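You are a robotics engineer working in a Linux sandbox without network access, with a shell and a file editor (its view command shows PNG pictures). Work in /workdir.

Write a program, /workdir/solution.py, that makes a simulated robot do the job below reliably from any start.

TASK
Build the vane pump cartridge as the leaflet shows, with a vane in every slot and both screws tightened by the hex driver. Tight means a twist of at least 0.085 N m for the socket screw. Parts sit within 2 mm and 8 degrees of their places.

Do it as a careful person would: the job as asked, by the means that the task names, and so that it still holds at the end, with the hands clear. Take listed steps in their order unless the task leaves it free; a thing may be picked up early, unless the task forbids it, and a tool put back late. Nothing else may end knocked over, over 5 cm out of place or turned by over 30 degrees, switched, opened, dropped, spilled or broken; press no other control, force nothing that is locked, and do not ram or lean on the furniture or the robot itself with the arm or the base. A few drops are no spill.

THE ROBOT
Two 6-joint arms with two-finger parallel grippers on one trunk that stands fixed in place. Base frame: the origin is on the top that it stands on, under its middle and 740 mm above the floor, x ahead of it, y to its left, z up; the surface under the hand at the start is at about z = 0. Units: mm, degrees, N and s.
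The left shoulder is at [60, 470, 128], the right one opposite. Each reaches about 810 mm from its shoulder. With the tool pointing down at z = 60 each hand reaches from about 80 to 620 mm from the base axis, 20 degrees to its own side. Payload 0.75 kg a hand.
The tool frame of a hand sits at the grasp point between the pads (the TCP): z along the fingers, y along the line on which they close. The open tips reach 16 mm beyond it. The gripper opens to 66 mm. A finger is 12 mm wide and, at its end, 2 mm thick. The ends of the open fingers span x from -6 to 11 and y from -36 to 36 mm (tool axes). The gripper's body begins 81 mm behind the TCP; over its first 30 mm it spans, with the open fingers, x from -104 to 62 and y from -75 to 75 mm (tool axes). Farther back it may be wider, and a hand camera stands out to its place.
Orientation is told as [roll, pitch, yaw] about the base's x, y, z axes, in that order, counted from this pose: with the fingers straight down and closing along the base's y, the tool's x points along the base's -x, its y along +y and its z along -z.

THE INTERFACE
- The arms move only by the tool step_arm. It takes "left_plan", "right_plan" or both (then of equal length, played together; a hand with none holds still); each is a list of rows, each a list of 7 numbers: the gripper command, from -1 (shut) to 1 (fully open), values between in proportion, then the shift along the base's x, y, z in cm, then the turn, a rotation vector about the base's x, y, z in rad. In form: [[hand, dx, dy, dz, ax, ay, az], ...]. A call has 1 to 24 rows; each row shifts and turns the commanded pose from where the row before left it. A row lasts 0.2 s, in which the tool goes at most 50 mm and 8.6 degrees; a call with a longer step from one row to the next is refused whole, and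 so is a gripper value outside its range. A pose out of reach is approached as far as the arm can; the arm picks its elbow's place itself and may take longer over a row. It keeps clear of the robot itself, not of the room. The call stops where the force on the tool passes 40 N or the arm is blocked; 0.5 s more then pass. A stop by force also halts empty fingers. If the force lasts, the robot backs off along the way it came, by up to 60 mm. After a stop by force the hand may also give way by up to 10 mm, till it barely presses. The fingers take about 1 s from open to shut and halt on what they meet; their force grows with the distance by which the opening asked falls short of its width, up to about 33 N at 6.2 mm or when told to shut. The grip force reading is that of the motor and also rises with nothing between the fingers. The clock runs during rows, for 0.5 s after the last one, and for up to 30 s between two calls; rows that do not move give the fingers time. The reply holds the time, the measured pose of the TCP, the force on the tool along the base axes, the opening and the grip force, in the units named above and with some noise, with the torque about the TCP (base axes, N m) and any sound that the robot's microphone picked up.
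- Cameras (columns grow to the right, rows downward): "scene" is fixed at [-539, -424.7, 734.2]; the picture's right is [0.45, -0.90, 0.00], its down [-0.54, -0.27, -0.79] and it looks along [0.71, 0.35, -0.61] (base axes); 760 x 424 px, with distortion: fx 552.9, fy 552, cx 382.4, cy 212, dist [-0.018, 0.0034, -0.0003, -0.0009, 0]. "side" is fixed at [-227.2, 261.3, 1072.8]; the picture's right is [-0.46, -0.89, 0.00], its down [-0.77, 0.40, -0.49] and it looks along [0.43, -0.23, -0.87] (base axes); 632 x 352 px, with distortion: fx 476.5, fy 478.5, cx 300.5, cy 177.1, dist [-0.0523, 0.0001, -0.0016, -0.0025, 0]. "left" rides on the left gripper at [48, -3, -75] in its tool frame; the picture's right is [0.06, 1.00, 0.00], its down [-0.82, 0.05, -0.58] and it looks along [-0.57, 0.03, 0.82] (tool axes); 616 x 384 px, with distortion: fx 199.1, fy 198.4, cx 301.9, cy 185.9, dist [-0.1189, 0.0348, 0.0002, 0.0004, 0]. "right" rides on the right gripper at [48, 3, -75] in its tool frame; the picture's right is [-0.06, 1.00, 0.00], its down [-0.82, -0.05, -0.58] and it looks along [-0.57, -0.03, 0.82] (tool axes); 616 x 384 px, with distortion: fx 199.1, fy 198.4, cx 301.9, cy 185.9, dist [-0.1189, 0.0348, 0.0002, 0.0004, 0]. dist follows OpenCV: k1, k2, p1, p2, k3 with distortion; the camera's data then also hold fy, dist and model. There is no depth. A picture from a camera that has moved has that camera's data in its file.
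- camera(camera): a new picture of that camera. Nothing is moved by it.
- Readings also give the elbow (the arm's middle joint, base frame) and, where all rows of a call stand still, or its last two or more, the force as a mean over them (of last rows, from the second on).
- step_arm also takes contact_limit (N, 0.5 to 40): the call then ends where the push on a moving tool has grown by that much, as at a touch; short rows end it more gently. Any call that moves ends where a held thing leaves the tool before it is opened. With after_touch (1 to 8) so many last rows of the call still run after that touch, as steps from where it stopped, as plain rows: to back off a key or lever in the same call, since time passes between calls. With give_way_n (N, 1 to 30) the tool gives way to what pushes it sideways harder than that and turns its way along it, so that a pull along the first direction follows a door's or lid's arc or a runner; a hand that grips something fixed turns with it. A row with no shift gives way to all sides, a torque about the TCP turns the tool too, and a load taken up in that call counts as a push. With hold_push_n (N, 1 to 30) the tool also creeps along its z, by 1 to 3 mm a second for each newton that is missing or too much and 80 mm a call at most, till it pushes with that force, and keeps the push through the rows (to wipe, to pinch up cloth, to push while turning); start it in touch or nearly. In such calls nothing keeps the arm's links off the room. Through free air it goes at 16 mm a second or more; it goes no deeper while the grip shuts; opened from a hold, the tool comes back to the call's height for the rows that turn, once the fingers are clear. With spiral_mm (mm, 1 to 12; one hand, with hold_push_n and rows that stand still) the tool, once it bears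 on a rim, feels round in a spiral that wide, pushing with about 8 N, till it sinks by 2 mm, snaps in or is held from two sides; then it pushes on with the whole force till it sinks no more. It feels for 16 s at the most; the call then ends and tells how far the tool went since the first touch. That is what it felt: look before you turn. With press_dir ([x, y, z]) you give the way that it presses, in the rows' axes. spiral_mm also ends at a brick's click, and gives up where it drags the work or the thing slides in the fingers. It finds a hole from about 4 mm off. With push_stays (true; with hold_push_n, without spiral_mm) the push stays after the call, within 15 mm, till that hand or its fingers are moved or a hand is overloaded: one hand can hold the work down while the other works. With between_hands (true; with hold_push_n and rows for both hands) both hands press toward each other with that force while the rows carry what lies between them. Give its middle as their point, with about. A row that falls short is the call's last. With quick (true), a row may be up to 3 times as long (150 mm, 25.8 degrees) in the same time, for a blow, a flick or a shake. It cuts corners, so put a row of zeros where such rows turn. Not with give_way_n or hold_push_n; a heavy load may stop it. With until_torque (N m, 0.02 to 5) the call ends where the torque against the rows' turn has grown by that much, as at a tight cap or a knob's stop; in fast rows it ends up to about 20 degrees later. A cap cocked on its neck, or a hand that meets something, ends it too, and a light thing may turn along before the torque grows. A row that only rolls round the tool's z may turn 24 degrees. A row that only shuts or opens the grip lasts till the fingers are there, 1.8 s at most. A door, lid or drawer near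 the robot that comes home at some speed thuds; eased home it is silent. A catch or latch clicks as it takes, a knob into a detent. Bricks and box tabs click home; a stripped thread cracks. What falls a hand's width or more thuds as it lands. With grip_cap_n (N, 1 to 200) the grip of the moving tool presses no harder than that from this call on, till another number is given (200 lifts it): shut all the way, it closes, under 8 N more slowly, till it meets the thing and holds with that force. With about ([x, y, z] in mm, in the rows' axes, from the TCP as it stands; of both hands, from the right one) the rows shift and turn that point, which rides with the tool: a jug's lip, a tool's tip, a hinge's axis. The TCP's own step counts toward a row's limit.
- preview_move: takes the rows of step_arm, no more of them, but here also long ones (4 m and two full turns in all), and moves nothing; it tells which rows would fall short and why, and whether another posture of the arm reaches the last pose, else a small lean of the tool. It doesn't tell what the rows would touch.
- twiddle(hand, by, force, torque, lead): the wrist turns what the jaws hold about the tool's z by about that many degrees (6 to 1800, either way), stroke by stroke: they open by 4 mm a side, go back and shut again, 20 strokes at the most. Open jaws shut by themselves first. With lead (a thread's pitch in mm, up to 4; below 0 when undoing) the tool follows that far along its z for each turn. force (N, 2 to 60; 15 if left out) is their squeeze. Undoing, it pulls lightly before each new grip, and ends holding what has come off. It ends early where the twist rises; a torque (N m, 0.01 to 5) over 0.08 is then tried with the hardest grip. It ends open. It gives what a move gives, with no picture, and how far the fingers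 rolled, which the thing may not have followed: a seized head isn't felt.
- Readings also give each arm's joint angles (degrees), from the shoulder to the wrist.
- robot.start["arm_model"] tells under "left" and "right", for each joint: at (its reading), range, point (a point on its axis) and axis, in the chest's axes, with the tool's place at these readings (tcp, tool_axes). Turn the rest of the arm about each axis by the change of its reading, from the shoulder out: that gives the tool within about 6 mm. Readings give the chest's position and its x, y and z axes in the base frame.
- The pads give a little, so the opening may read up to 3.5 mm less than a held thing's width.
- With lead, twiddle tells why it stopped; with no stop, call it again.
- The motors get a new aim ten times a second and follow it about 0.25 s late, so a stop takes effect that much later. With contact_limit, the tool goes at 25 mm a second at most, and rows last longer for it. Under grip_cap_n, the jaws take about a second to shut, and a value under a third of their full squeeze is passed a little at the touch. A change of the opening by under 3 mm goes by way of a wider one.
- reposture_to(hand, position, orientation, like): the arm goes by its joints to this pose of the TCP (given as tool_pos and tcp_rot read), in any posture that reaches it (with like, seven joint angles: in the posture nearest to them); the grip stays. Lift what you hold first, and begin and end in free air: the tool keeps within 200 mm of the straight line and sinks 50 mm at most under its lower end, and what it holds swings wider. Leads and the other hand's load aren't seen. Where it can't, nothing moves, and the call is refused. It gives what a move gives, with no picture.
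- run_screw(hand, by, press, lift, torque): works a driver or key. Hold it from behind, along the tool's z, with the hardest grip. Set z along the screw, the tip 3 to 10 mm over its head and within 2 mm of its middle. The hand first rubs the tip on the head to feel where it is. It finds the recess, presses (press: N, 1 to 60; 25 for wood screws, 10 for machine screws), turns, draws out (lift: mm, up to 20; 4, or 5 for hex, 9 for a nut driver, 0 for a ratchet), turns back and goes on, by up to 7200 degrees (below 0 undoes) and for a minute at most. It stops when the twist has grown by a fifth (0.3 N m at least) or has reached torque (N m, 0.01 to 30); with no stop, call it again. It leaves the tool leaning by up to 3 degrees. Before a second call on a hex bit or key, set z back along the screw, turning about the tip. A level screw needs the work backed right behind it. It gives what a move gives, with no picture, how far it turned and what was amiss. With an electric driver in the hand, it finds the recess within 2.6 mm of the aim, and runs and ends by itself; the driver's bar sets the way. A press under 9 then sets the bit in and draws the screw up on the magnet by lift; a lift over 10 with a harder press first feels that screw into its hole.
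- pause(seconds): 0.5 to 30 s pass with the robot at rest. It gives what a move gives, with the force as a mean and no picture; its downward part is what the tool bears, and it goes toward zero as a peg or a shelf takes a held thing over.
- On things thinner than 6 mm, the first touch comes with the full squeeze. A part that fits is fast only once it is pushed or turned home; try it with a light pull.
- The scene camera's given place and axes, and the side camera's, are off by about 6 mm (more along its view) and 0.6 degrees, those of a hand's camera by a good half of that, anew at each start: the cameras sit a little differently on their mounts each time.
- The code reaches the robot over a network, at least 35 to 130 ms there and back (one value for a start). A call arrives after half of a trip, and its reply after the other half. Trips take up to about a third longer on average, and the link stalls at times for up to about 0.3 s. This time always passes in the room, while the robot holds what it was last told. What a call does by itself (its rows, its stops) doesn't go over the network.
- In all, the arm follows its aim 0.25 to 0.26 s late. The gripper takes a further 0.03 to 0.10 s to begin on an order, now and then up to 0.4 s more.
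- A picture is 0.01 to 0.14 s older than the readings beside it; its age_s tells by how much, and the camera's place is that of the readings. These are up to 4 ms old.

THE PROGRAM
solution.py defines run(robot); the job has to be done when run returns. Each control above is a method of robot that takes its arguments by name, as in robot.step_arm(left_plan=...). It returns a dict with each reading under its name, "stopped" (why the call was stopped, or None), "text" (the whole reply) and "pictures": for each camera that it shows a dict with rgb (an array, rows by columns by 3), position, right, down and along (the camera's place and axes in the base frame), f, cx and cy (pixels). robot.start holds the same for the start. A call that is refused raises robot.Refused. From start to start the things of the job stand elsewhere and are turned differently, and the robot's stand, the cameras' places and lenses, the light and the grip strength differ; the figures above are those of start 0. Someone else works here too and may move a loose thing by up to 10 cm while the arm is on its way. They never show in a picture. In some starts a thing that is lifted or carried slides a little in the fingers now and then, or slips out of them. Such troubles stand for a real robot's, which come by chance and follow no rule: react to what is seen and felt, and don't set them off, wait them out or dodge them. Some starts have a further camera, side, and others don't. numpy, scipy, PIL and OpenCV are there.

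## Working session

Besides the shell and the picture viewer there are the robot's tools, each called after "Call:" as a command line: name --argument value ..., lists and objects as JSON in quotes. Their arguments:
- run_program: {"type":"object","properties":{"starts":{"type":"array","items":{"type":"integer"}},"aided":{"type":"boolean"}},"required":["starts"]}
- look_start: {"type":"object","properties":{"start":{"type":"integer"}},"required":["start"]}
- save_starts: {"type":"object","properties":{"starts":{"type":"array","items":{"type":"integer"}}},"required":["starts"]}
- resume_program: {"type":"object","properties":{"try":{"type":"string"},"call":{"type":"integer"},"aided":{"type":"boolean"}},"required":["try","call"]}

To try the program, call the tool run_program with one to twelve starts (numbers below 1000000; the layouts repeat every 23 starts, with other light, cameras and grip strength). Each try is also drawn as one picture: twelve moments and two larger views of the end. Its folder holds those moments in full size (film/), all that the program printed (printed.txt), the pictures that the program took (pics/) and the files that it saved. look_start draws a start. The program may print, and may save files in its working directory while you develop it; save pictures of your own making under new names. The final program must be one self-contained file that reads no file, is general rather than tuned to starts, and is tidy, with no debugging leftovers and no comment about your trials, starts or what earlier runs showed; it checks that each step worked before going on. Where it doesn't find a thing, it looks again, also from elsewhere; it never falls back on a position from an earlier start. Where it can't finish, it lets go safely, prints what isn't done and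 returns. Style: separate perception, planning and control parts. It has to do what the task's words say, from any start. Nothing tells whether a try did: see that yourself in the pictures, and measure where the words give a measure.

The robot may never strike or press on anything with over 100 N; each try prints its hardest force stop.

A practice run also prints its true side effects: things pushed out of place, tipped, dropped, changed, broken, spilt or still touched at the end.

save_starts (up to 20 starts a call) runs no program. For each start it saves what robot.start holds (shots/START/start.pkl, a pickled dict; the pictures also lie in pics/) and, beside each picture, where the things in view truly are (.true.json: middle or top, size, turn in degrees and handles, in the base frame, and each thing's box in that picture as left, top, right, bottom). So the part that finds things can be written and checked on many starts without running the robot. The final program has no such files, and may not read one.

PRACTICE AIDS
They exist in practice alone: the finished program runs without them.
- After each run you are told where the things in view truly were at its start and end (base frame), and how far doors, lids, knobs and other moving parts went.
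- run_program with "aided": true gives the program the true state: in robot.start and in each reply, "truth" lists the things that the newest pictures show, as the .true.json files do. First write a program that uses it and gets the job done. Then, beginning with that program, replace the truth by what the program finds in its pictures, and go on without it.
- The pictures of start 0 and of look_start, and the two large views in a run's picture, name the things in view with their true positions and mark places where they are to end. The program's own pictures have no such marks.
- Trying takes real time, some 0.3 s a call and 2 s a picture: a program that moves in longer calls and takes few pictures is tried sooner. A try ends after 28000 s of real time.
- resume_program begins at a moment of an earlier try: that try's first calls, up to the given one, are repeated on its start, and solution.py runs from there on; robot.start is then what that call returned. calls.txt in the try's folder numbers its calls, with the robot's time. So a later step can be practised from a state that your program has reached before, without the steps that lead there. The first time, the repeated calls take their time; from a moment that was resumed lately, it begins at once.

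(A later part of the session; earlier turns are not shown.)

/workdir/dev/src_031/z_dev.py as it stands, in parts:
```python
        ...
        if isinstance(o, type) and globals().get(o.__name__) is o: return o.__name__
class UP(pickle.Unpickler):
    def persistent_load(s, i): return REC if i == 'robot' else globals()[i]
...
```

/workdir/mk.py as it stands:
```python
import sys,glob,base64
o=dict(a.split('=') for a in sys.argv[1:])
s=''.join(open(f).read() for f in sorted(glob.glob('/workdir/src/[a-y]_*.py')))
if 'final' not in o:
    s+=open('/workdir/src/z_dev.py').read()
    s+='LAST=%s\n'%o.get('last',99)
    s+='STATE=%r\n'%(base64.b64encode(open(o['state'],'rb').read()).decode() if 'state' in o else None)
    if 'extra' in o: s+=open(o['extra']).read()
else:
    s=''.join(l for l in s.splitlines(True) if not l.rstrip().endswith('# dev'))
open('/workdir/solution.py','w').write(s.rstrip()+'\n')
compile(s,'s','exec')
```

Call:
run_program --starts '[27,39,43,49,57,58,59,61,65,66,67,68]' --aided true

```text
start 27: the program ran to its end; ended at 84 s after 35 calls; force stops 0; side effects: none; picture: runs/034_start27/film.png
truly, at the start (base frame, mm): port plate middle [116.0, 28.0, 16.0], turned -19.0 degrees; cam ring middle [270.0, 189.0, 10.0], turned -176.0 degrees; slotted rotor middle [120.0, 275.0, 10.0], turned -79.0 degrees; top plate middle [-5.0, 235.0, 12.0], turned -87.0 degrees; vane middle [5.0, -159.0, 14.0], turned 23.0 degrees; vane middle [18.0, -191.0, 14.0], turned 23.0 degrees; vane middle [31.0, -222.0, 14.0], turned 23.0 degrees; vane middle [44.0, -253.0, 14.0], turned 23.0 degrees; vane middle [57.0, -285.0, 14.0], turned 23.0 degrees; vane middle [43.0, -143.0, 14.0], turned 23.0 degrees; vane middle [56.0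, -175.0, 14.0], turned 23.0 degrees; vane middle [70.0, -206.0, 14.0], turned 23.0 degrees; vane middle [83.0, -237.0, 14.0], turned 23.0 degrees; vane middle [96.0, -269.0, 14.0], turned 23.0 degrees; locating pin middle [187.0, -86.0, 24.0], turned -83.0 degrees; locating pin middle [192.0, -123.0, 24.0], turned -83.0 degrees
truly, at the end (base frame, mm): port plate middle [116.0, 28.0, 16.0], turned -19.0 degrees; cam ring middle [270.0, 189.0, 10.0], turned -176.0 degrees; slotted rotor middle [120.0, 275.0, 10.0], turned -79.0 degrees; top plate middle [-5.0, 235.0, 12.0], turned -87.0 degrees; vane middle [5.0, -159.0, 14.0], turned 23.0 degrees; vane middle [18.0, -191.0, 14.0], turned 23.0 degrees; vane middle [31.0, -222.0, 14.0], turned 23.0 degrees; vane middle [43.0, -143.0, 14.0], turned 23.0 degrees; vane middle [56.0, -175.0, 14.0], turned 23.0 degrees; vane middle [83.0, -237.0, 14.0], turned 23.0 degrees; vane middle [96.0, -269.0, 14.0], turned 23.0 degrees; locating pin middle [187.0, -86.0, 24.0], turned -83.0 degrees; locating pin middle [192.0, -123.0, 24.0], turned -83.0 degrees; socket screw middle [196.0, -161.0, 25.0], turned -83.0 degrees; socket screw middle [201.0, -199.0, 25.0], turned -83.0 degrees; hex driver middle [208.0, -254.0, 71.0], turned -83.0 degrees
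FAILED 2 stand the port plate in reach 35 TypeError("unsupported operand type(s) for *: 'int' and 'type'")
real 286 cpu 46

start 39: the program ran to its end; ended at 86 s after 35 calls; force stops 0; side effects: none; picture: runs/034_start39/film.png
truly, at the start (base frame, mm): port plate middle [128.0, 36.0, 16.0], turned -112.0 degrees; cam ring middle [3.0, 134.0, 10.0], turned 113.0 degrees; slotted rotor middle [-89.0, 301.0, 10.0], turned -72.0 degrees; top plate middle [8.0, 315.0, 12.0], turned 177.0 degrees; vane middle [6.0, -99.0, 14.0], turned -3.0 degrees; vane middle [5.0, -133.0, 14.0], turned -3.0 degrees; vane middle [3.0, -167.0, 14.0], turned -3.0 degrees; vane middle [1.0, -201.0, 14.0], turned -3.0 degrees; vane middle [0.0, -235.0, 14.0], turned -3.0 degrees; vane middle [48.0, -101.0, 14.0], turned -3.0 degrees; vane middle [47.0, -135.0, 14.0], turned -3.0 degrees; vane middle [45.0, -169.0, 14.0], turned -3.0 degrees; vane middle [43.0, -203.0, 14.0], turned -3.0 degrees; vane middle [42.0, -237.0, 14.0], turned -3.0 degrees; locating pin middle [135.0, -103.0, 24.0], turned -56.0 degrees; locating pin middle [156.0, -134.0, 24.0], turned -56.0 degrees
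truly, at the end (base frame, mm): port plate middle [128.0, 36.0, 16.0], turned -112.0 degrees; cam ring middle [3.0, 134.0, 10.0], turned 113.0 degrees; slotted rotor middle [-89.0, 301.0, 10.0], turned -72.0 degrees; top plate middle [8.0, 315.0, 12.0], turned 177.0 degrees; vane middle [6.0, -99.0, 14.0], turned -3.0 degrees; vane middle [5.0, -133.0, 14.0], turned -3.0 degrees; vane middle [3.0, -167.0, 14.0], turned -3.0 degrees; vane middle [1.0, -201.0, 14.0], turned -3.0 degrees; vane middle [0.0, -235.0, 14.0], turned -3.0 degrees; vane middle [48.0, -101.0, 14.0], turned -3.0 degrees; vane middle [47.0, -135.0, 14.0], turned -3.0 degrees; vane middle [45.0, -169.0, 14.0], turned -3.0 degrees; vane middle [43.0, -203.0, 14.0], turned -3.0 degrees; vane middle [42.0, -237.0, 14.0], turned -3.0 degrees; locating pin middle [135.0, -103.0, 24.0], turned -56.0 degrees; locating pin middle [156.0, -134.0, 24.0], turned -56.0 degrees
FAILED 2 stand the port plate in reach 35 TypeError("unsupported operand type(s) for *: 'int' and 'type'")
real 309 cpu 49

start 43: the program ran to its end; ended at 82 s after 34 calls; force stops 0; side effects: none; picture: runs/034_start43/film.png
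truly, at the start (base frame, mm): port plate middle [129.0, 44.0, 16.0], turned 119.0 degrees; cam ring middle [138.0, 247.0, 10.0], turned 177.0 degrees; slotted rotor middle [125.0, 343.0, 10.0], turned 119.0 degrees; top plate middle [249.0, 8.0, 12.0], turned 8.0 degrees; vane middle [10.0, -166.0, 14.0], turned -8.0 degrees; vane middle [5.0, -200.0, 14.0], turned -8.0 degrees; vane middle [1.0, -234.0, 14.0], turned -8.0 degrees; vane middle [-4.0, -267.0, 14.0], turned -8.0 degrees; vane middle [-8.0, -301.0, 14.0], turned -8.0 degrees; vane middle [51.0, -172.0, 14.0], turned -8.0 degrees; vane middle [47.0, -205.0, 14.0], turned -8.0 degrees; vane middle [42.0, -239.0, 14.0], turned -8.0 degrees; vane middle [38.0, -273.0, 14.0], turned -8.0 degrees; vane middle [33.0, -307.0, 14.0], turned -8.0 degrees; locating pin middle [200.0, -98.0, 24.0], turned -105.0 degrees; locating pin middle [191.0, -135.0, 24.0], turned -105.0 degrees
truly, at the end (base frame, mm): port plate middle [129.0, 44.0, 16.0], turned 119.0 degrees; cam ring middle [138.0, 247.0, 10.0], turned 177.0 degrees; slotted rotor middle [125.0, 343.0, 10.0], turned 119.0 degrees; top plate middle [249.0, 8.0, 12.0], turned 8.0 degrees; vane middle [10.0, -166.0, 14.0], turned -8.0 degrees; vane middle [5.0, -200.0, 14.0], turned -8.0 degrees; vane middle [1.0, -234.0, 14.0], turned -8.0 degrees; vane middle [-4.0, -267.0, 14.0], turned -8.0 degrees; vane middle [-8.0, -301.0, 14.0], turned -8.0 degrees; vane middle [51.0, -172.0, 14.0], turned -8.0 degrees; vane middle [47.0, -205.0, 14.0], turned -8.0 degrees; vane middle [42.0, -239.0, 14.0], turned -8.0 degrees; vane middle [38.0, -273.0, 14.0], turned -8.0 degrees; vane middle [33.0, -307.0, 14.0], turned -8.0 degrees; locating pin middle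 [200.0, -98.0, 24.0], turned -105.0 degrees; locating pin middle [191.0, -135.0, 24.0], turned -105.0 degrees
FAILED 2 stand the port plate in reach 34 TypeError("unsupported operand type(s) for *: 'int' and 'type'")
real 264 cpu 49

start 49: the program ran to its end; ended at 87 s after 34 calls; force stops 0; side effects: none; picture: runs/034_start49/film.png
truly, at the start (base frame, mm): port plate middle [153.0, 18.0, 16.0], turned -175.0 degrees; cam ring middle [210.0, -319.0, 10.0], turned -101.0 degrees; slotted rotor middle [126.0, -149.0, 10.0], turned 80.0 degrees; top plate middle [64.0, -310.0, 12.0], turned 56.0 degrees; vane middle [211.0, 203.0, 14.0], turned -168.0 degrees; vane middle [204.0, 236.0, 14.0], turned -168.0 degrees; vane middle [197.0, 270.0, 14.0], turned -168.0 degrees; vane middle [190.0, 303.0, 14.0], turned -168.0 degrees; vane middle [183.0, 336.0, 14.0], turned -168.0 degrees; vane middle [170.0, 194.0, 14.0], turned -168.0 degrees; vane middle [163.0, 228.0, 14.0], turned -168.0 degrees; vane middle [156.0, 261.0, 14.0], turned -168.0 degrees; vane middle [149.0, 294.0, 14.0], turned -168.0 degrees; vane middle [141.0, 327.0, 14.0], turned -168.0 degrees; locating pin middle [-22.0, 132.0, 24.0], turned 66.0 degrees; locating pin middle [-7.0, 166.0, 24.0], turned 66.0 degrees
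truly, at the end (base frame, mm): port plate middle [153.0, 18.0, 16.0], turned -175.0 degrees; cam ring middle [210.0, -319.0, 10.0], turned -101.0 degrees; slotted rotor middle [126.0, -149.0, 10.0], turned 80.0 degrees; top plate middle [64.0, -310.0, 12.0], turned 56.0 degrees; vane middle [211.0, 203.0, 14.0], turned -168.0 degrees; vane middle [204.0, 236.0, 14.0], turned -168.0 degrees; vane middle [197.0, 270.0, 14.0], turned -168.0 degrees; vane middle [190.0, 303.0, 14.0], turned -168.0 degrees; vane middle [183.0, 336.0, 14.0], turned -168.0 degrees; vane middle [170.0, 194.0, 14.0], turned -168.0 degrees; vane middle [163.0, 228.0, 14.0], turned -168.0 degrees; vane middle [156.0, 261.0, 14.0], turned -168.0 degrees; vane middle [149.0, 294.0, 14.0], turned -168.0 degrees; vane middle [141.0, 327.0, 14.0], turned -168.0 degrees; locating pin middle [-22.0, 132.0, 24.0], turned 66.0 degrees; locating pin middle [-7.0, 166.0, 24.0], turned 66.0 degrees
FAILED 3 fit pin 1 of 2 34 TypeError("unsupported operand type(s) for *: 'int' and 'type'")
real 288 cpu 43

start 57: the program ran to its end; ended at 76 s after 32 calls; force stops 0; side effects: none; picture: runs/034_start57/film.png
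truly, at the start (base frame, mm): port plate middle [231.0, -75.0, 16.0], turned 120.0 degrees; cam ring middle [49.0, -142.0, 10.0], turned -86.0 degrees; slotted rotor middle [310.0, -232.0, 10.0], turned -106.0 degrees; top plate middle [132.0, -279.0, 12.0], turned -62.0 degrees; vane middle [282.0, 142.0, 14.0], turned -167.0 degrees; vane middle [274.0, 175.0, 14.0], turned -167.0 degrees; vane middle [267.0, 209.0, 14.0], turned -167.0 degrees; vane middle [259.0, 242.0, 14.0], turned -167.0 degrees; vane middle [252.0, 275.0, 14.0], turned -167.0 degrees; vane middle [241.0, 133.0, 14.0], turned -167.0 degrees; vane middle [234.0, 166.0, 14.0], turned -167.0 degrees; vane middle [226.0, 199.0, 14.0], turned -167.0 degrees; vane middle [218.0, 232.0, 14.0], turned -167.0 degrees; vane middle [211.0, 265.0, 14.0], turned -167.0 degrees; locating pin middle [100.0, 87.0, 24.0], turned 124.0 degrees; locating pin middle [78.0, 119.0, 24.0], turned 124.0 degrees
truly, at the end (base frame, mm): port plate middle [231.0, -75.0, 16.0], turned 120.0 degrees; cam ring middle [49.0, -142.0, 10.0], turned -86.0 degrees; slotted rotor middle [310.0, -232.0, 10.0], turned -106.0 degrees; top plate middle [132.0, -279.0, 12.0], turned -62.0 degrees; vane middle [282.0, 142.0, 14.0], turned -167.0 degrees; vane middle [274.0, 175.0, 14.0], turned -167.0 degrees; vane middle [267.0, 209.0, 14.0], turned -167.0 degrees; vane middle [259.0, 242.0, 14.0], turned -167.0 degrees; vane middle [252.0, 275.0, 14.0], turned -167.0 degrees; vane middle [241.0, 133.0, 14.0], turned -167.0 degrees; vane middle [234.0, 166.0, 14.0], turned -167.0 degrees; vane middle [226.0, 199.0, 14.0], turned -167.0 degrees; vane middle [218.0, 232.0, 14.0], turned -167.0 degrees; vane middle [211.0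, 265.0, 14.0], turned -167.0 degrees; locating pin middle [100.0, 87.0, 24.0], turned 124.0 degrees; locating pin middle [78.0, 119.0, 24.0], turned 124.0 degrees
FAILED 2 stand the port plate in reach 32 TypeError("unsupported operand type(s) for *: 'int' and 'type'")
real 283 cpu 47

start 58: the program ran to its end; ended at 83 s after 33 calls; force stops 0; side effects: none; picture: runs/034_start58/film.png
truly, at the start (base frame, mm): port plate middle [15.0, 136.0, 16.0], turned 75.0 degrees; cam ring middle [215.0, -227.0, 10.0], turned -101.0 degrees; slotted rotor middle [151.0, 66.0, 10.0], turned 110.0 degrees; top plate middle [144.0, -39.0, 12.0], turned -10.0 degrees; vane middle [279.0, 137.0, 14.0], turned 171.0 degrees; vane middle [284.0, 171.0, 14.0], turned 171.0 degrees; vane middle [290.0, 204.0, 14.0], turned 171.0 degrees; vane middle [295.0, 238.0, 14.0], turned 171.0 degrees; vane middle [300.0, 271.0, 14.0], turned 171.0 degrees; vane middle [238.0, 144.0, 14.0], turned 171.0 degrees; vane middle [243.0, 177.0, 14.0], turned 171.0 degrees; vane middle [248.0, 211.0, 14.0], turned 171.0 degrees; vane middle [253.0, 244.0, 14.0], turned 171.0 degrees; vane middle [259.0, 278.0, 14.0], turned 171.0 degrees; locating pin middle [143.0, 148.0, 24.0], turned 92.0 degrees; locating pin middle [142.0, 186.0, 24.0], turned 92.0 degrees
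truly, at the end (base frame, mm): port plate middle [15.0, 136.0, 16.0], turned 75.0 degrees; cam ring middle [215.0, -227.0, 10.0], turned -101.0 degrees; slotted rotor middle [151.0, 66.0, 10.0], turned 110.0 degrees; top plate middle [144.0, -39.0, 12.0], turned -10.0 degrees; vane middle [279.0, 137.0, 14.0], turned 171.0 degrees; vane middle [284.0, 171.0, 14.0], turned 171.0 degrees; vane middle [290.0, 204.0, 14.0], turned 171.0 degrees; vane middle [295.0, 238.0, 14.0], turned 171.0 degrees; vane middle [300.0, 271.0, 14.0], turned 171.0 degrees; vane middle [238.0, 144.0, 14.0], turned 171.0 degrees; vane middle [243.0, 177.0, 14.0], turned 171.0 degrees; vane middle [248.0, 211.0, 14.0], turned 171.0 degrees; vane middle [253.0, 244.0, 14.0], turned 171.0 degrees; vane middle [259.0, 278.0, 14.0], turned 171.0 degrees; locating pin middle [143.0, 148.0, 24.0], turned 92.0 degrees; locating pin middle [142.0, 186.0, 24.0], turned 92.0 degrees
FAILED 2 stand the port plate in reach 33 TypeError("unsupported operand type(s) for *: 'int' and 'type'")
real 289 cpu 49

start 59: the program ran to its end; ended at 79 s after 33 calls; force stops 0; side effects: none; picture: runs/034_start59/film.png
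truly, at the start (base frame, mm): port plate middle [174.0, -95.0, 16.0], turned -46.0 degrees; cam ring middle [105.0, 97.0, 10.0], turned -90.0 degrees; slotted rotor middle [259.0, 214.0, 10.0], turned -108.0 degrees; top plate middle [265.0, 103.0, 12.0], turned -2.0 degrees; vane middle [25.0, -125.0, 14.0], turned -5.0 degrees; vane middle [22.0, -159.0, 14.0], turned -5.0 degrees; vane middle [19.0, -193.0, 14.0], turned -5.0 degrees; vane middle [16.0, -227.0, 14.0], turned -5.0 degrees; vane middle [13.0, -261.0, 14.0], turned -5.0 degrees; vane middle [67.0, -129.0, 14.0], turned -5.0 degrees; vane middle [64.0, -163.0, 14.0], turned -5.0 degrees; vane middle [61.0, -197.0, 14.0], turned -5.0 degrees; vane middle [57.0, -231.0, 14.0], turned -5.0 degrees; vane middle [54.0, -265.0, 14.0], turned -5.0 degrees; locating pin middle [149.0, -251.0, 24.0], turned -70.0 degrees; locating pin middle [162.0, -287.0, 24.0], turned -70.0 degrees
truly, at the end (base frame, mm): port plate middle [174.0, -95.0, 16.0], turned -46.0 degrees; cam ring middle [105.0, 97.0, 10.0], turned -90.0 degrees; slotted rotor middle [259.0, 214.0, 10.0], turned -108.0 degrees; top plate middle [265.0, 103.0, 12.0], turned -2.0 degrees; vane middle [25.0, -125.0, 14.0], turned -5.0 degrees; vane middle [22.0, -159.0, 14.0], turned -5.0 degrees; vane middle [19.0, -193.0, 14.0], turned -5.0 degrees; vane middle [16.0, -227.0, 14.0], turned -5.0 degrees; vane middle [13.0, -261.0, 14.0], turned -5.0 degrees; vane middle [67.0, -129.0, 14.0], turned -5.0 degrees; vane middle [64.0, -163.0, 14.0], turned -5.0 degrees; vane middle [61.0, -197.0, 14.0], turned -5.0 degrees; vane middle [57.0, -231.0, 14.0], turned -5.0 degrees; vane middle [54.0, -265.0, 14.0], turned -5.0 degrees; locating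 pin middle [149.0, -251.0, 24.0], turned -70.0 degrees; locating pin middle [162.0, -287.0, 24.0], turned -70.0 degrees
FAILED 2 stand the port plate in reach 33 TypeError("unsupported operand type(s) for *: 'int' and 'type'")
real 282 cpu 46

start 61: the program ran to its end; ended at 85 s after 34 calls; force stops 0; side effects: none; picture: runs/034_start61/film.png
truly, at the start (base frame, mm): port plate middle [228.0, 53.0, 16.0], turned -8.0 degrees; cam ring middle [63.0, 316.0, 10.0], turned 146.0 degrees; slotted rotor middle [118.0, -26.0, 10.0], turned 123.0 degrees; top plate middle [114.0, 187.0, 12.0], turned -175.0 degrees; vane middle [20.0, -118.0, 14.0], turned -5.0 degrees; vane middle [17.0, -151.0, 14.0], turned -5.0 degrees; vane middle [14.0, -185.0, 14.0], turned -5.0 degrees; vane middle [11.0, -219.0, 14.0], turned -5.0 degrees; vane middle [8.0, -253.0, 14.0], turned -5.0 degrees; vane middle [62.0, -121.0, 14.0], turned -5.0 degrees; vane middle [59.0, -155.0, 14.0], turned -5.0 degrees; vane middle [56.0, -189.0, 14.0], turned -5.0 degrees; vane middle [53.0, -223.0, 14.0], turned -5.0 degrees; vane middle [50.0, -257.0, 14.0], turned -5.0 degrees; locating pin middle [155.0, -273.0, 24.0], turned -73.0 degrees; locating pin middle [165.0, -309.0, 24.0], turned -73.0 degrees
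truly, at the end (base frame, mm): port plate middle [228.0, 53.0, 16.0], turned -8.0 degrees; cam ring middle [63.0, 316.0, 10.0], turned 146.0 degrees; slotted rotor middle [118.0, -26.0, 10.0], turned 123.0 degrees; top plate middle [114.0, 187.0, 12.0], turned -175.0 degrees; vane middle [20.0, -118.0, 14.0], turned -5.0 degrees; vane middle [17.0, -151.0, 14.0], turned -5.0 degrees; vane middle [14.0, -185.0, 14.0], turned -5.0 degrees; vane middle [11.0, -219.0, 14.0], turned -5.0 degrees; vane middle [8.0, -253.0, 14.0], turned -5.0 degrees; vane middle [62.0, -121.0, 14.0], turned -5.0 degrees; vane middle [59.0, -155.0, 14.0], turned -5.0 degrees; vane middle [56.0, -189.0, 14.0], turned -5.0 degrees; vane middle [53.0, -223.0, 14.0], turned -5.0 degrees; locating pin middle [155.0, -273.0, 24.0], turned -73.0 degrees; locating pin middle [165.0, -309.0, 24.0], turned -73.0 degrees; socket screw middle [176.0, -346.0, 25.0], turned -73.0 degrees
FAILED 2 stand the port plate in reach 34 TypeError("unsupported operand type(s) for *: 'int' and 'type'")
real 277 cpu 45

start 65: the program ran to its end; ended at 83 s after 34 calls; force stops 0; side effects: none; picture: runs/034_start65/film.png
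truly, at the start (base frame, mm): port plate middle [216.0, 78.0, 16.0], turned -50.0 degrees; cam ring middle [28.0, 160.0, 10.0], turned -62.0 degrees; slotted rotor middle [76.0, 312.0, 10.0], turned 35.0 degrees; top plate middle [239.0, 241.0, 12.0], turned -7.0 degrees; vane middle [29.0, -160.0, 14.0], turned 28.0 degrees; vane middle [45.0, -190.0, 14.0], turned 28.0 degrees; vane middle [61.0, -220.0, 14.0], turned 28.0 degrees; vane middle [77.0, -250.0, 14.0], turned 28.0 degrees; vane middle [93.0, -280.0, 14.0], turned 28.0 degrees; vane middle [67.0, -141.0, 14.0], turned 28.0 degrees; vane middle [83.0, -171.0, 14.0], turned 28.0 degrees; vane middle [99.0, -201.0, 14.0], turned 28.0 degrees; vane middle [115.0, -231.0, 14.0], turned 28.0 degrees; vane middle [130.0, -261.0, 14.0], turned 28.0 degrees; locating pin middle [221.0, -63.0, 24.0], turned -70.0 degrees; locating pin middle [234.0, -99.0, 24.0], turned -70.0 degrees
truly, at the end (base frame, mm): port plate middle [216.0, 78.0, 16.0], turned -50.0 degrees; cam ring middle [28.0, 160.0, 10.0], turned -62.0 degrees; slotted rotor middle [76.0, 312.0, 10.0], turned 35.0 degrees; top plate middle [239.0, 241.0, 12.0], turned -7.0 degrees; vane middle [29.0, -160.0, 14.0], turned 28.0 degrees; vane middle [45.0, -190.0, 14.0], turned 28.0 degrees; vane middle [61.0, -220.0, 14.0], turned 28.0 degrees; vane middle [77.0, -250.0, 14.0], turned 28.0 degrees; vane middle [93.0, -280.0, 14.0], turned 28.0 degrees; vane middle [67.0, -141.0, 14.0], turned 28.0 degrees; vane middle [83.0, -171.0, 14.0], turned 28.0 degrees; vane middle [99.0, -201.0, 14.0], turned 28.0 degrees; vane middle [115.0, -231.0, 14.0], turned 28.0 degrees; vane middle [130.0, -261.0, 14.0], turned 28.0 degrees; locating pin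 middle [221.0, -63.0, 24.0], turned -70.0 degrees; locating pin middle [234.0, -99.0, 24.0], turned -70.0 degrees
FAILED 2 stand the port plate in reach 34 TypeError("unsupported operand type(s) for *: 'int' and 'type'")
real 293 cpu 49

start 66: the program ran to its end; ended at 85 s after 36 calls; force stops 0; side effects: none; picture: runs/034_start66/film.png
truly, at the start (base frame, mm): port plate middle [129.0, 44.0, 16.0], turned 119.0 degrees; cam ring middle [138.0, 247.0, 10.0], turned 177.0 degrees; slotted rotor middle [125.0, 343.0, 10.0], turned 119.0 degrees; top plate middle [249.0, 8.0, 12.0], turned 8.0 degrees; vane middle [10.0, -166.0, 14.0], turned -8.0 degrees; vane middle [5.0, -200.0, 14.0], turned -8.0 degrees; vane middle [1.0, -234.0, 14.0], turned -8.0 degrees; vane middle [-4.0, -267.0, 14.0], turned -8.0 degrees; vane middle [-8.0, -301.0, 14.0], turned -8.0 degrees; vane middle [51.0, -172.0, 14.0], turned -8.0 degrees; vane middle [47.0, -205.0, 14.0], turned -8.0 degrees; vane middle [42.0, -239.0, 14.0], turned -8.0 degrees; vane middle [38.0, -273.0, 14.0], turned -8.0 degrees; vane middle [33.0, -307.0, 14.0], turned -8.0 degrees; locating pin middle [200.0, -98.0, 24.0], turned -105.0 degrees; locating pin middle [191.0, -135.0, 24.0], turned -105.0 degrees
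truly, at the end (base frame, mm): port plate middle [129.0, 44.0, 16.0], turned 119.0 degrees; cam ring middle [138.0, 247.0, 10.0], turned 177.0 degrees; slotted rotor middle [125.0, 343.0, 10.0], turned 119.0 degrees; top plate middle [249.0, 8.0, 12.0], turned 8.0 degrees; vane middle [10.0, -166.0, 14.0], turned -8.0 degrees; vane middle [5.0, -200.0, 14.0], turned -8.0 degrees; vane middle [1.0, -234.0, 14.0], turned -8.0 degrees; vane middle [-4.0, -267.0, 14.0], turned -8.0 degrees; vane middle [-8.0, -301.0, 14.0], turned -8.0 degrees; vane middle [51.0, -172.0, 14.0], turned -8.0 degrees; vane middle [47.0, -205.0, 14.0], turned -8.0 degrees; vane middle [42.0, -239.0, 14.0], turned -8.0 degrees; vane middle [38.0, -273.0, 14.0], turned -8.0 degrees; vane middle [33.0, -307.0, 14.0], turned -8.0 degrees; locating pin middle [200.0, -98.0, 24.0], turned -105.0 degrees; locating pin middle [191.0, -135.0, 24.0], turned -105.0 degrees
FAILED 2 stand the port plate in reach 36 TypeError("unsupported operand type(s) for *: 'int' and 'type'")
real 292 cpu 47

start 67: the program ran to its end; ended at 79 s after 32 calls; force stops 0; side effects: none; picture: runs/034_start67/film.png
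truly, at the start (base frame, mm): port plate middle [130.0, -80.0, 16.0], turned -82.0 degrees; cam ring middle [118.0, 64.0, 10.0], turned -78.0 degrees; slotted rotor middle [69.0, 167.0, 10.0], turned -122.0 degrees; top plate middle [288.0, 297.0, 12.0], turned -21.0 degrees; vane middle [-1.0, -208.0, 14.0], turned 25.0 degrees; vane middle [14.0, -239.0, 14.0], turned 25.0 degrees; vane middle [29.0, -270.0, 14.0], turned 25.0 degrees; vane middle [43.0, -300.0, 14.0], turned 25.0 degrees; vane middle [58.0, -331.0, 14.0], turned 25.0 degrees; vane middle [37.0, -190.0, 14.0], turned 25.0 degrees; vane middle [52.0, -221.0, 14.0], turned 25.0 degrees; vane middle [67.0, -252.0, 14.0], turned 25.0 degrees; vane middle [81.0, -282.0, 14.0], turned 25.0 degrees; vane middle [96.0, -313.0, 14.0], turned 25.0 degrees; locating pin middle [220.0, -194.0, 24.0], turned -67.0 degrees; locating pin middle [235.0, -229.0, 24.0], turned -67.0 degrees
truly, at the end (base frame, mm): port plate middle [130.0, -80.0, 16.0], turned -82.0 degrees; cam ring middle [118.0, 64.0, 10.0], turned -78.0 degrees; slotted rotor middle [69.0, 167.0, 10.0], turned -122.0 degrees; top plate middle [288.0, 297.0, 12.0], turned -21.0 degrees; vane middle [-1.0, -208.0, 14.0], turned 25.0 degrees; vane middle [14.0, -239.0, 14.0], turned 25.0 degrees; vane middle [29.0, -270.0, 14.0], turned 25.0 degrees; vane middle [43.0, -300.0, 14.0], turned 25.0 degrees; vane middle [58.0, -331.0, 14.0], turned 25.0 degrees; vane middle [37.0, -190.0, 14.0], turned 25.0 degrees; vane middle [52.0, -221.0, 14.0], turned 25.0 degrees; vane middle [67.0, -252.0, 14.0], turned 25.0 degrees; vane middle [81.0, -282.0, 14.0], turned 25.0 degrees; vane middle [96.0, -313.0, 14.0], turned 25.0 degrees; locating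 pin middle [220.0, -194.0, 24.0], turned -67.0 degrees; vane block middle [48.0, -261.0, 5.0], turned -65.0 degrees
FAILED 2 stand the port plate in reach 32 TypeError("unsupported operand type(s) for *: 'int' and 'type'")
real 293 cpu 45

start 68: the program ran to its end; ended at 80 s after 32 calls; force stops 0; side effects: none; picture: runs/034_start68/film.png
truly, at the start (base frame, mm): port plate middle [147.0, -79.0, 16.0], turned -6.0 degrees; cam ring middle [215.0, -390.0, 10.0], turned -68.0 degrees; slotted rotor middle [-33.0, -112.0, 10.0], turned 91.0 degrees; top plate middle [176.0, -210.0, 12.0], turned -100.0 degrees; vane middle [219.0, 87.0, 14.0], turned 147.0 degrees; vane middle [237.0, 115.0, 14.0], turned 147.0 degrees; vane middle [256.0, 143.0, 14.0], turned 147.0 degrees; vane middle [275.0, 172.0, 14.0], turned 147.0 degrees; vane middle [293.0, 200.0, 14.0], turned 147.0 degrees; vane middle [184.0, 110.0, 14.0], turned 147.0 degrees; vane middle [202.0, 138.0, 14.0], turned 147.0 degrees; vane middle [221.0, 166.0, 14.0], turned 147.0 degrees; vane middle [240.0, 195.0, 14.0], turned 147.0 degrees; vane middle [258.0, 223.0, 14.0], turned 147.0 degrees; locating pin middle [12.0, 113.0, 24.0], turned 68.0 degrees; locating pin middle [27.0, 148.0, 24.0], turned 68.0 degrees
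truly, at the end (base frame, mm): port plate middle [147.0, -79.0, 16.0], turned -6.0 degrees; cam ring middle [215.0, -390.0, 10.0], turned -68.0 degrees; slotted rotor middle [-33.0, -112.0, 10.0], turned 91.0 degrees; top plate middle [176.0, -210.0, 12.0], turned -100.0 degrees; vane middle [219.0, 87.0, 14.0], turned 147.0 degrees; vane middle [237.0, 115.0, 14.0], turned 147.0 degrees; vane middle [256.0, 143.0, 14.0], turned 147.0 degrees; vane middle [275.0, 172.0, 14.0], turned 147.0 degrees; vane middle [293.0, 200.0, 14.0], turned 147.0 degrees; vane middle [184.0, 110.0, 14.0], turned 147.0 degrees; vane middle [202.0, 138.0, 14.0], turned 147.0 degrees; vane middle [221.0, 166.0, 14.0], turned 147.0 degrees; vane middle [240.0, 195.0, 14.0], turned 147.0 degrees; vane middle [258.0, 223.0, 14.0], turned 147.0 degrees; locating pin middle [12.0, 113.0, 24.0], turned 68.0 degrees; locating pin middle [27.0, 148.0, 24.0], turned 68.0 degrees
FAILED 2 stand the port plate in reach 32 TypeError("unsupported operand type(s) for *: 'int' and 'type'")
real 299 cpu 47
```

```bash
cd /workdir && sed -i 's/class UP(/class UNP(/; s/= UP(io/= UNP(io/' src/z_dev.py && grep -n "\bUP\b" dev/*.py | head; sed -i 's/\bUP(/UNP(/g' dev/*.py; python3 mk.py; rm -rf runs/034_*; python3 - <<'E'
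import ast,collections
t=ast.parse(open('/workdir/solution.py').read());c=collections.Counter()
for n in t.body:
    if isinstance(n,(ast.FunctionDef,ast.ClassDef)): c[n.name]+=1
    if isinstance(n,ast.Assign):
        for x in n.targets:
            for y in ast.walk(x):
                if isinstance(y,ast.Name): c[y.id]+=1
print([k for k,v in c.items() if v>1])
E
```

```text
dev/j1.py:3:class UP(pickle.Unpickler):
dev/j1.py:5:def state(run,k): return UP(io.BytesIO(zlib.decompress(open(rundir(run)+'state%02d.bin'%k,'rb').read()))).load()
['Picture', 'run']
```

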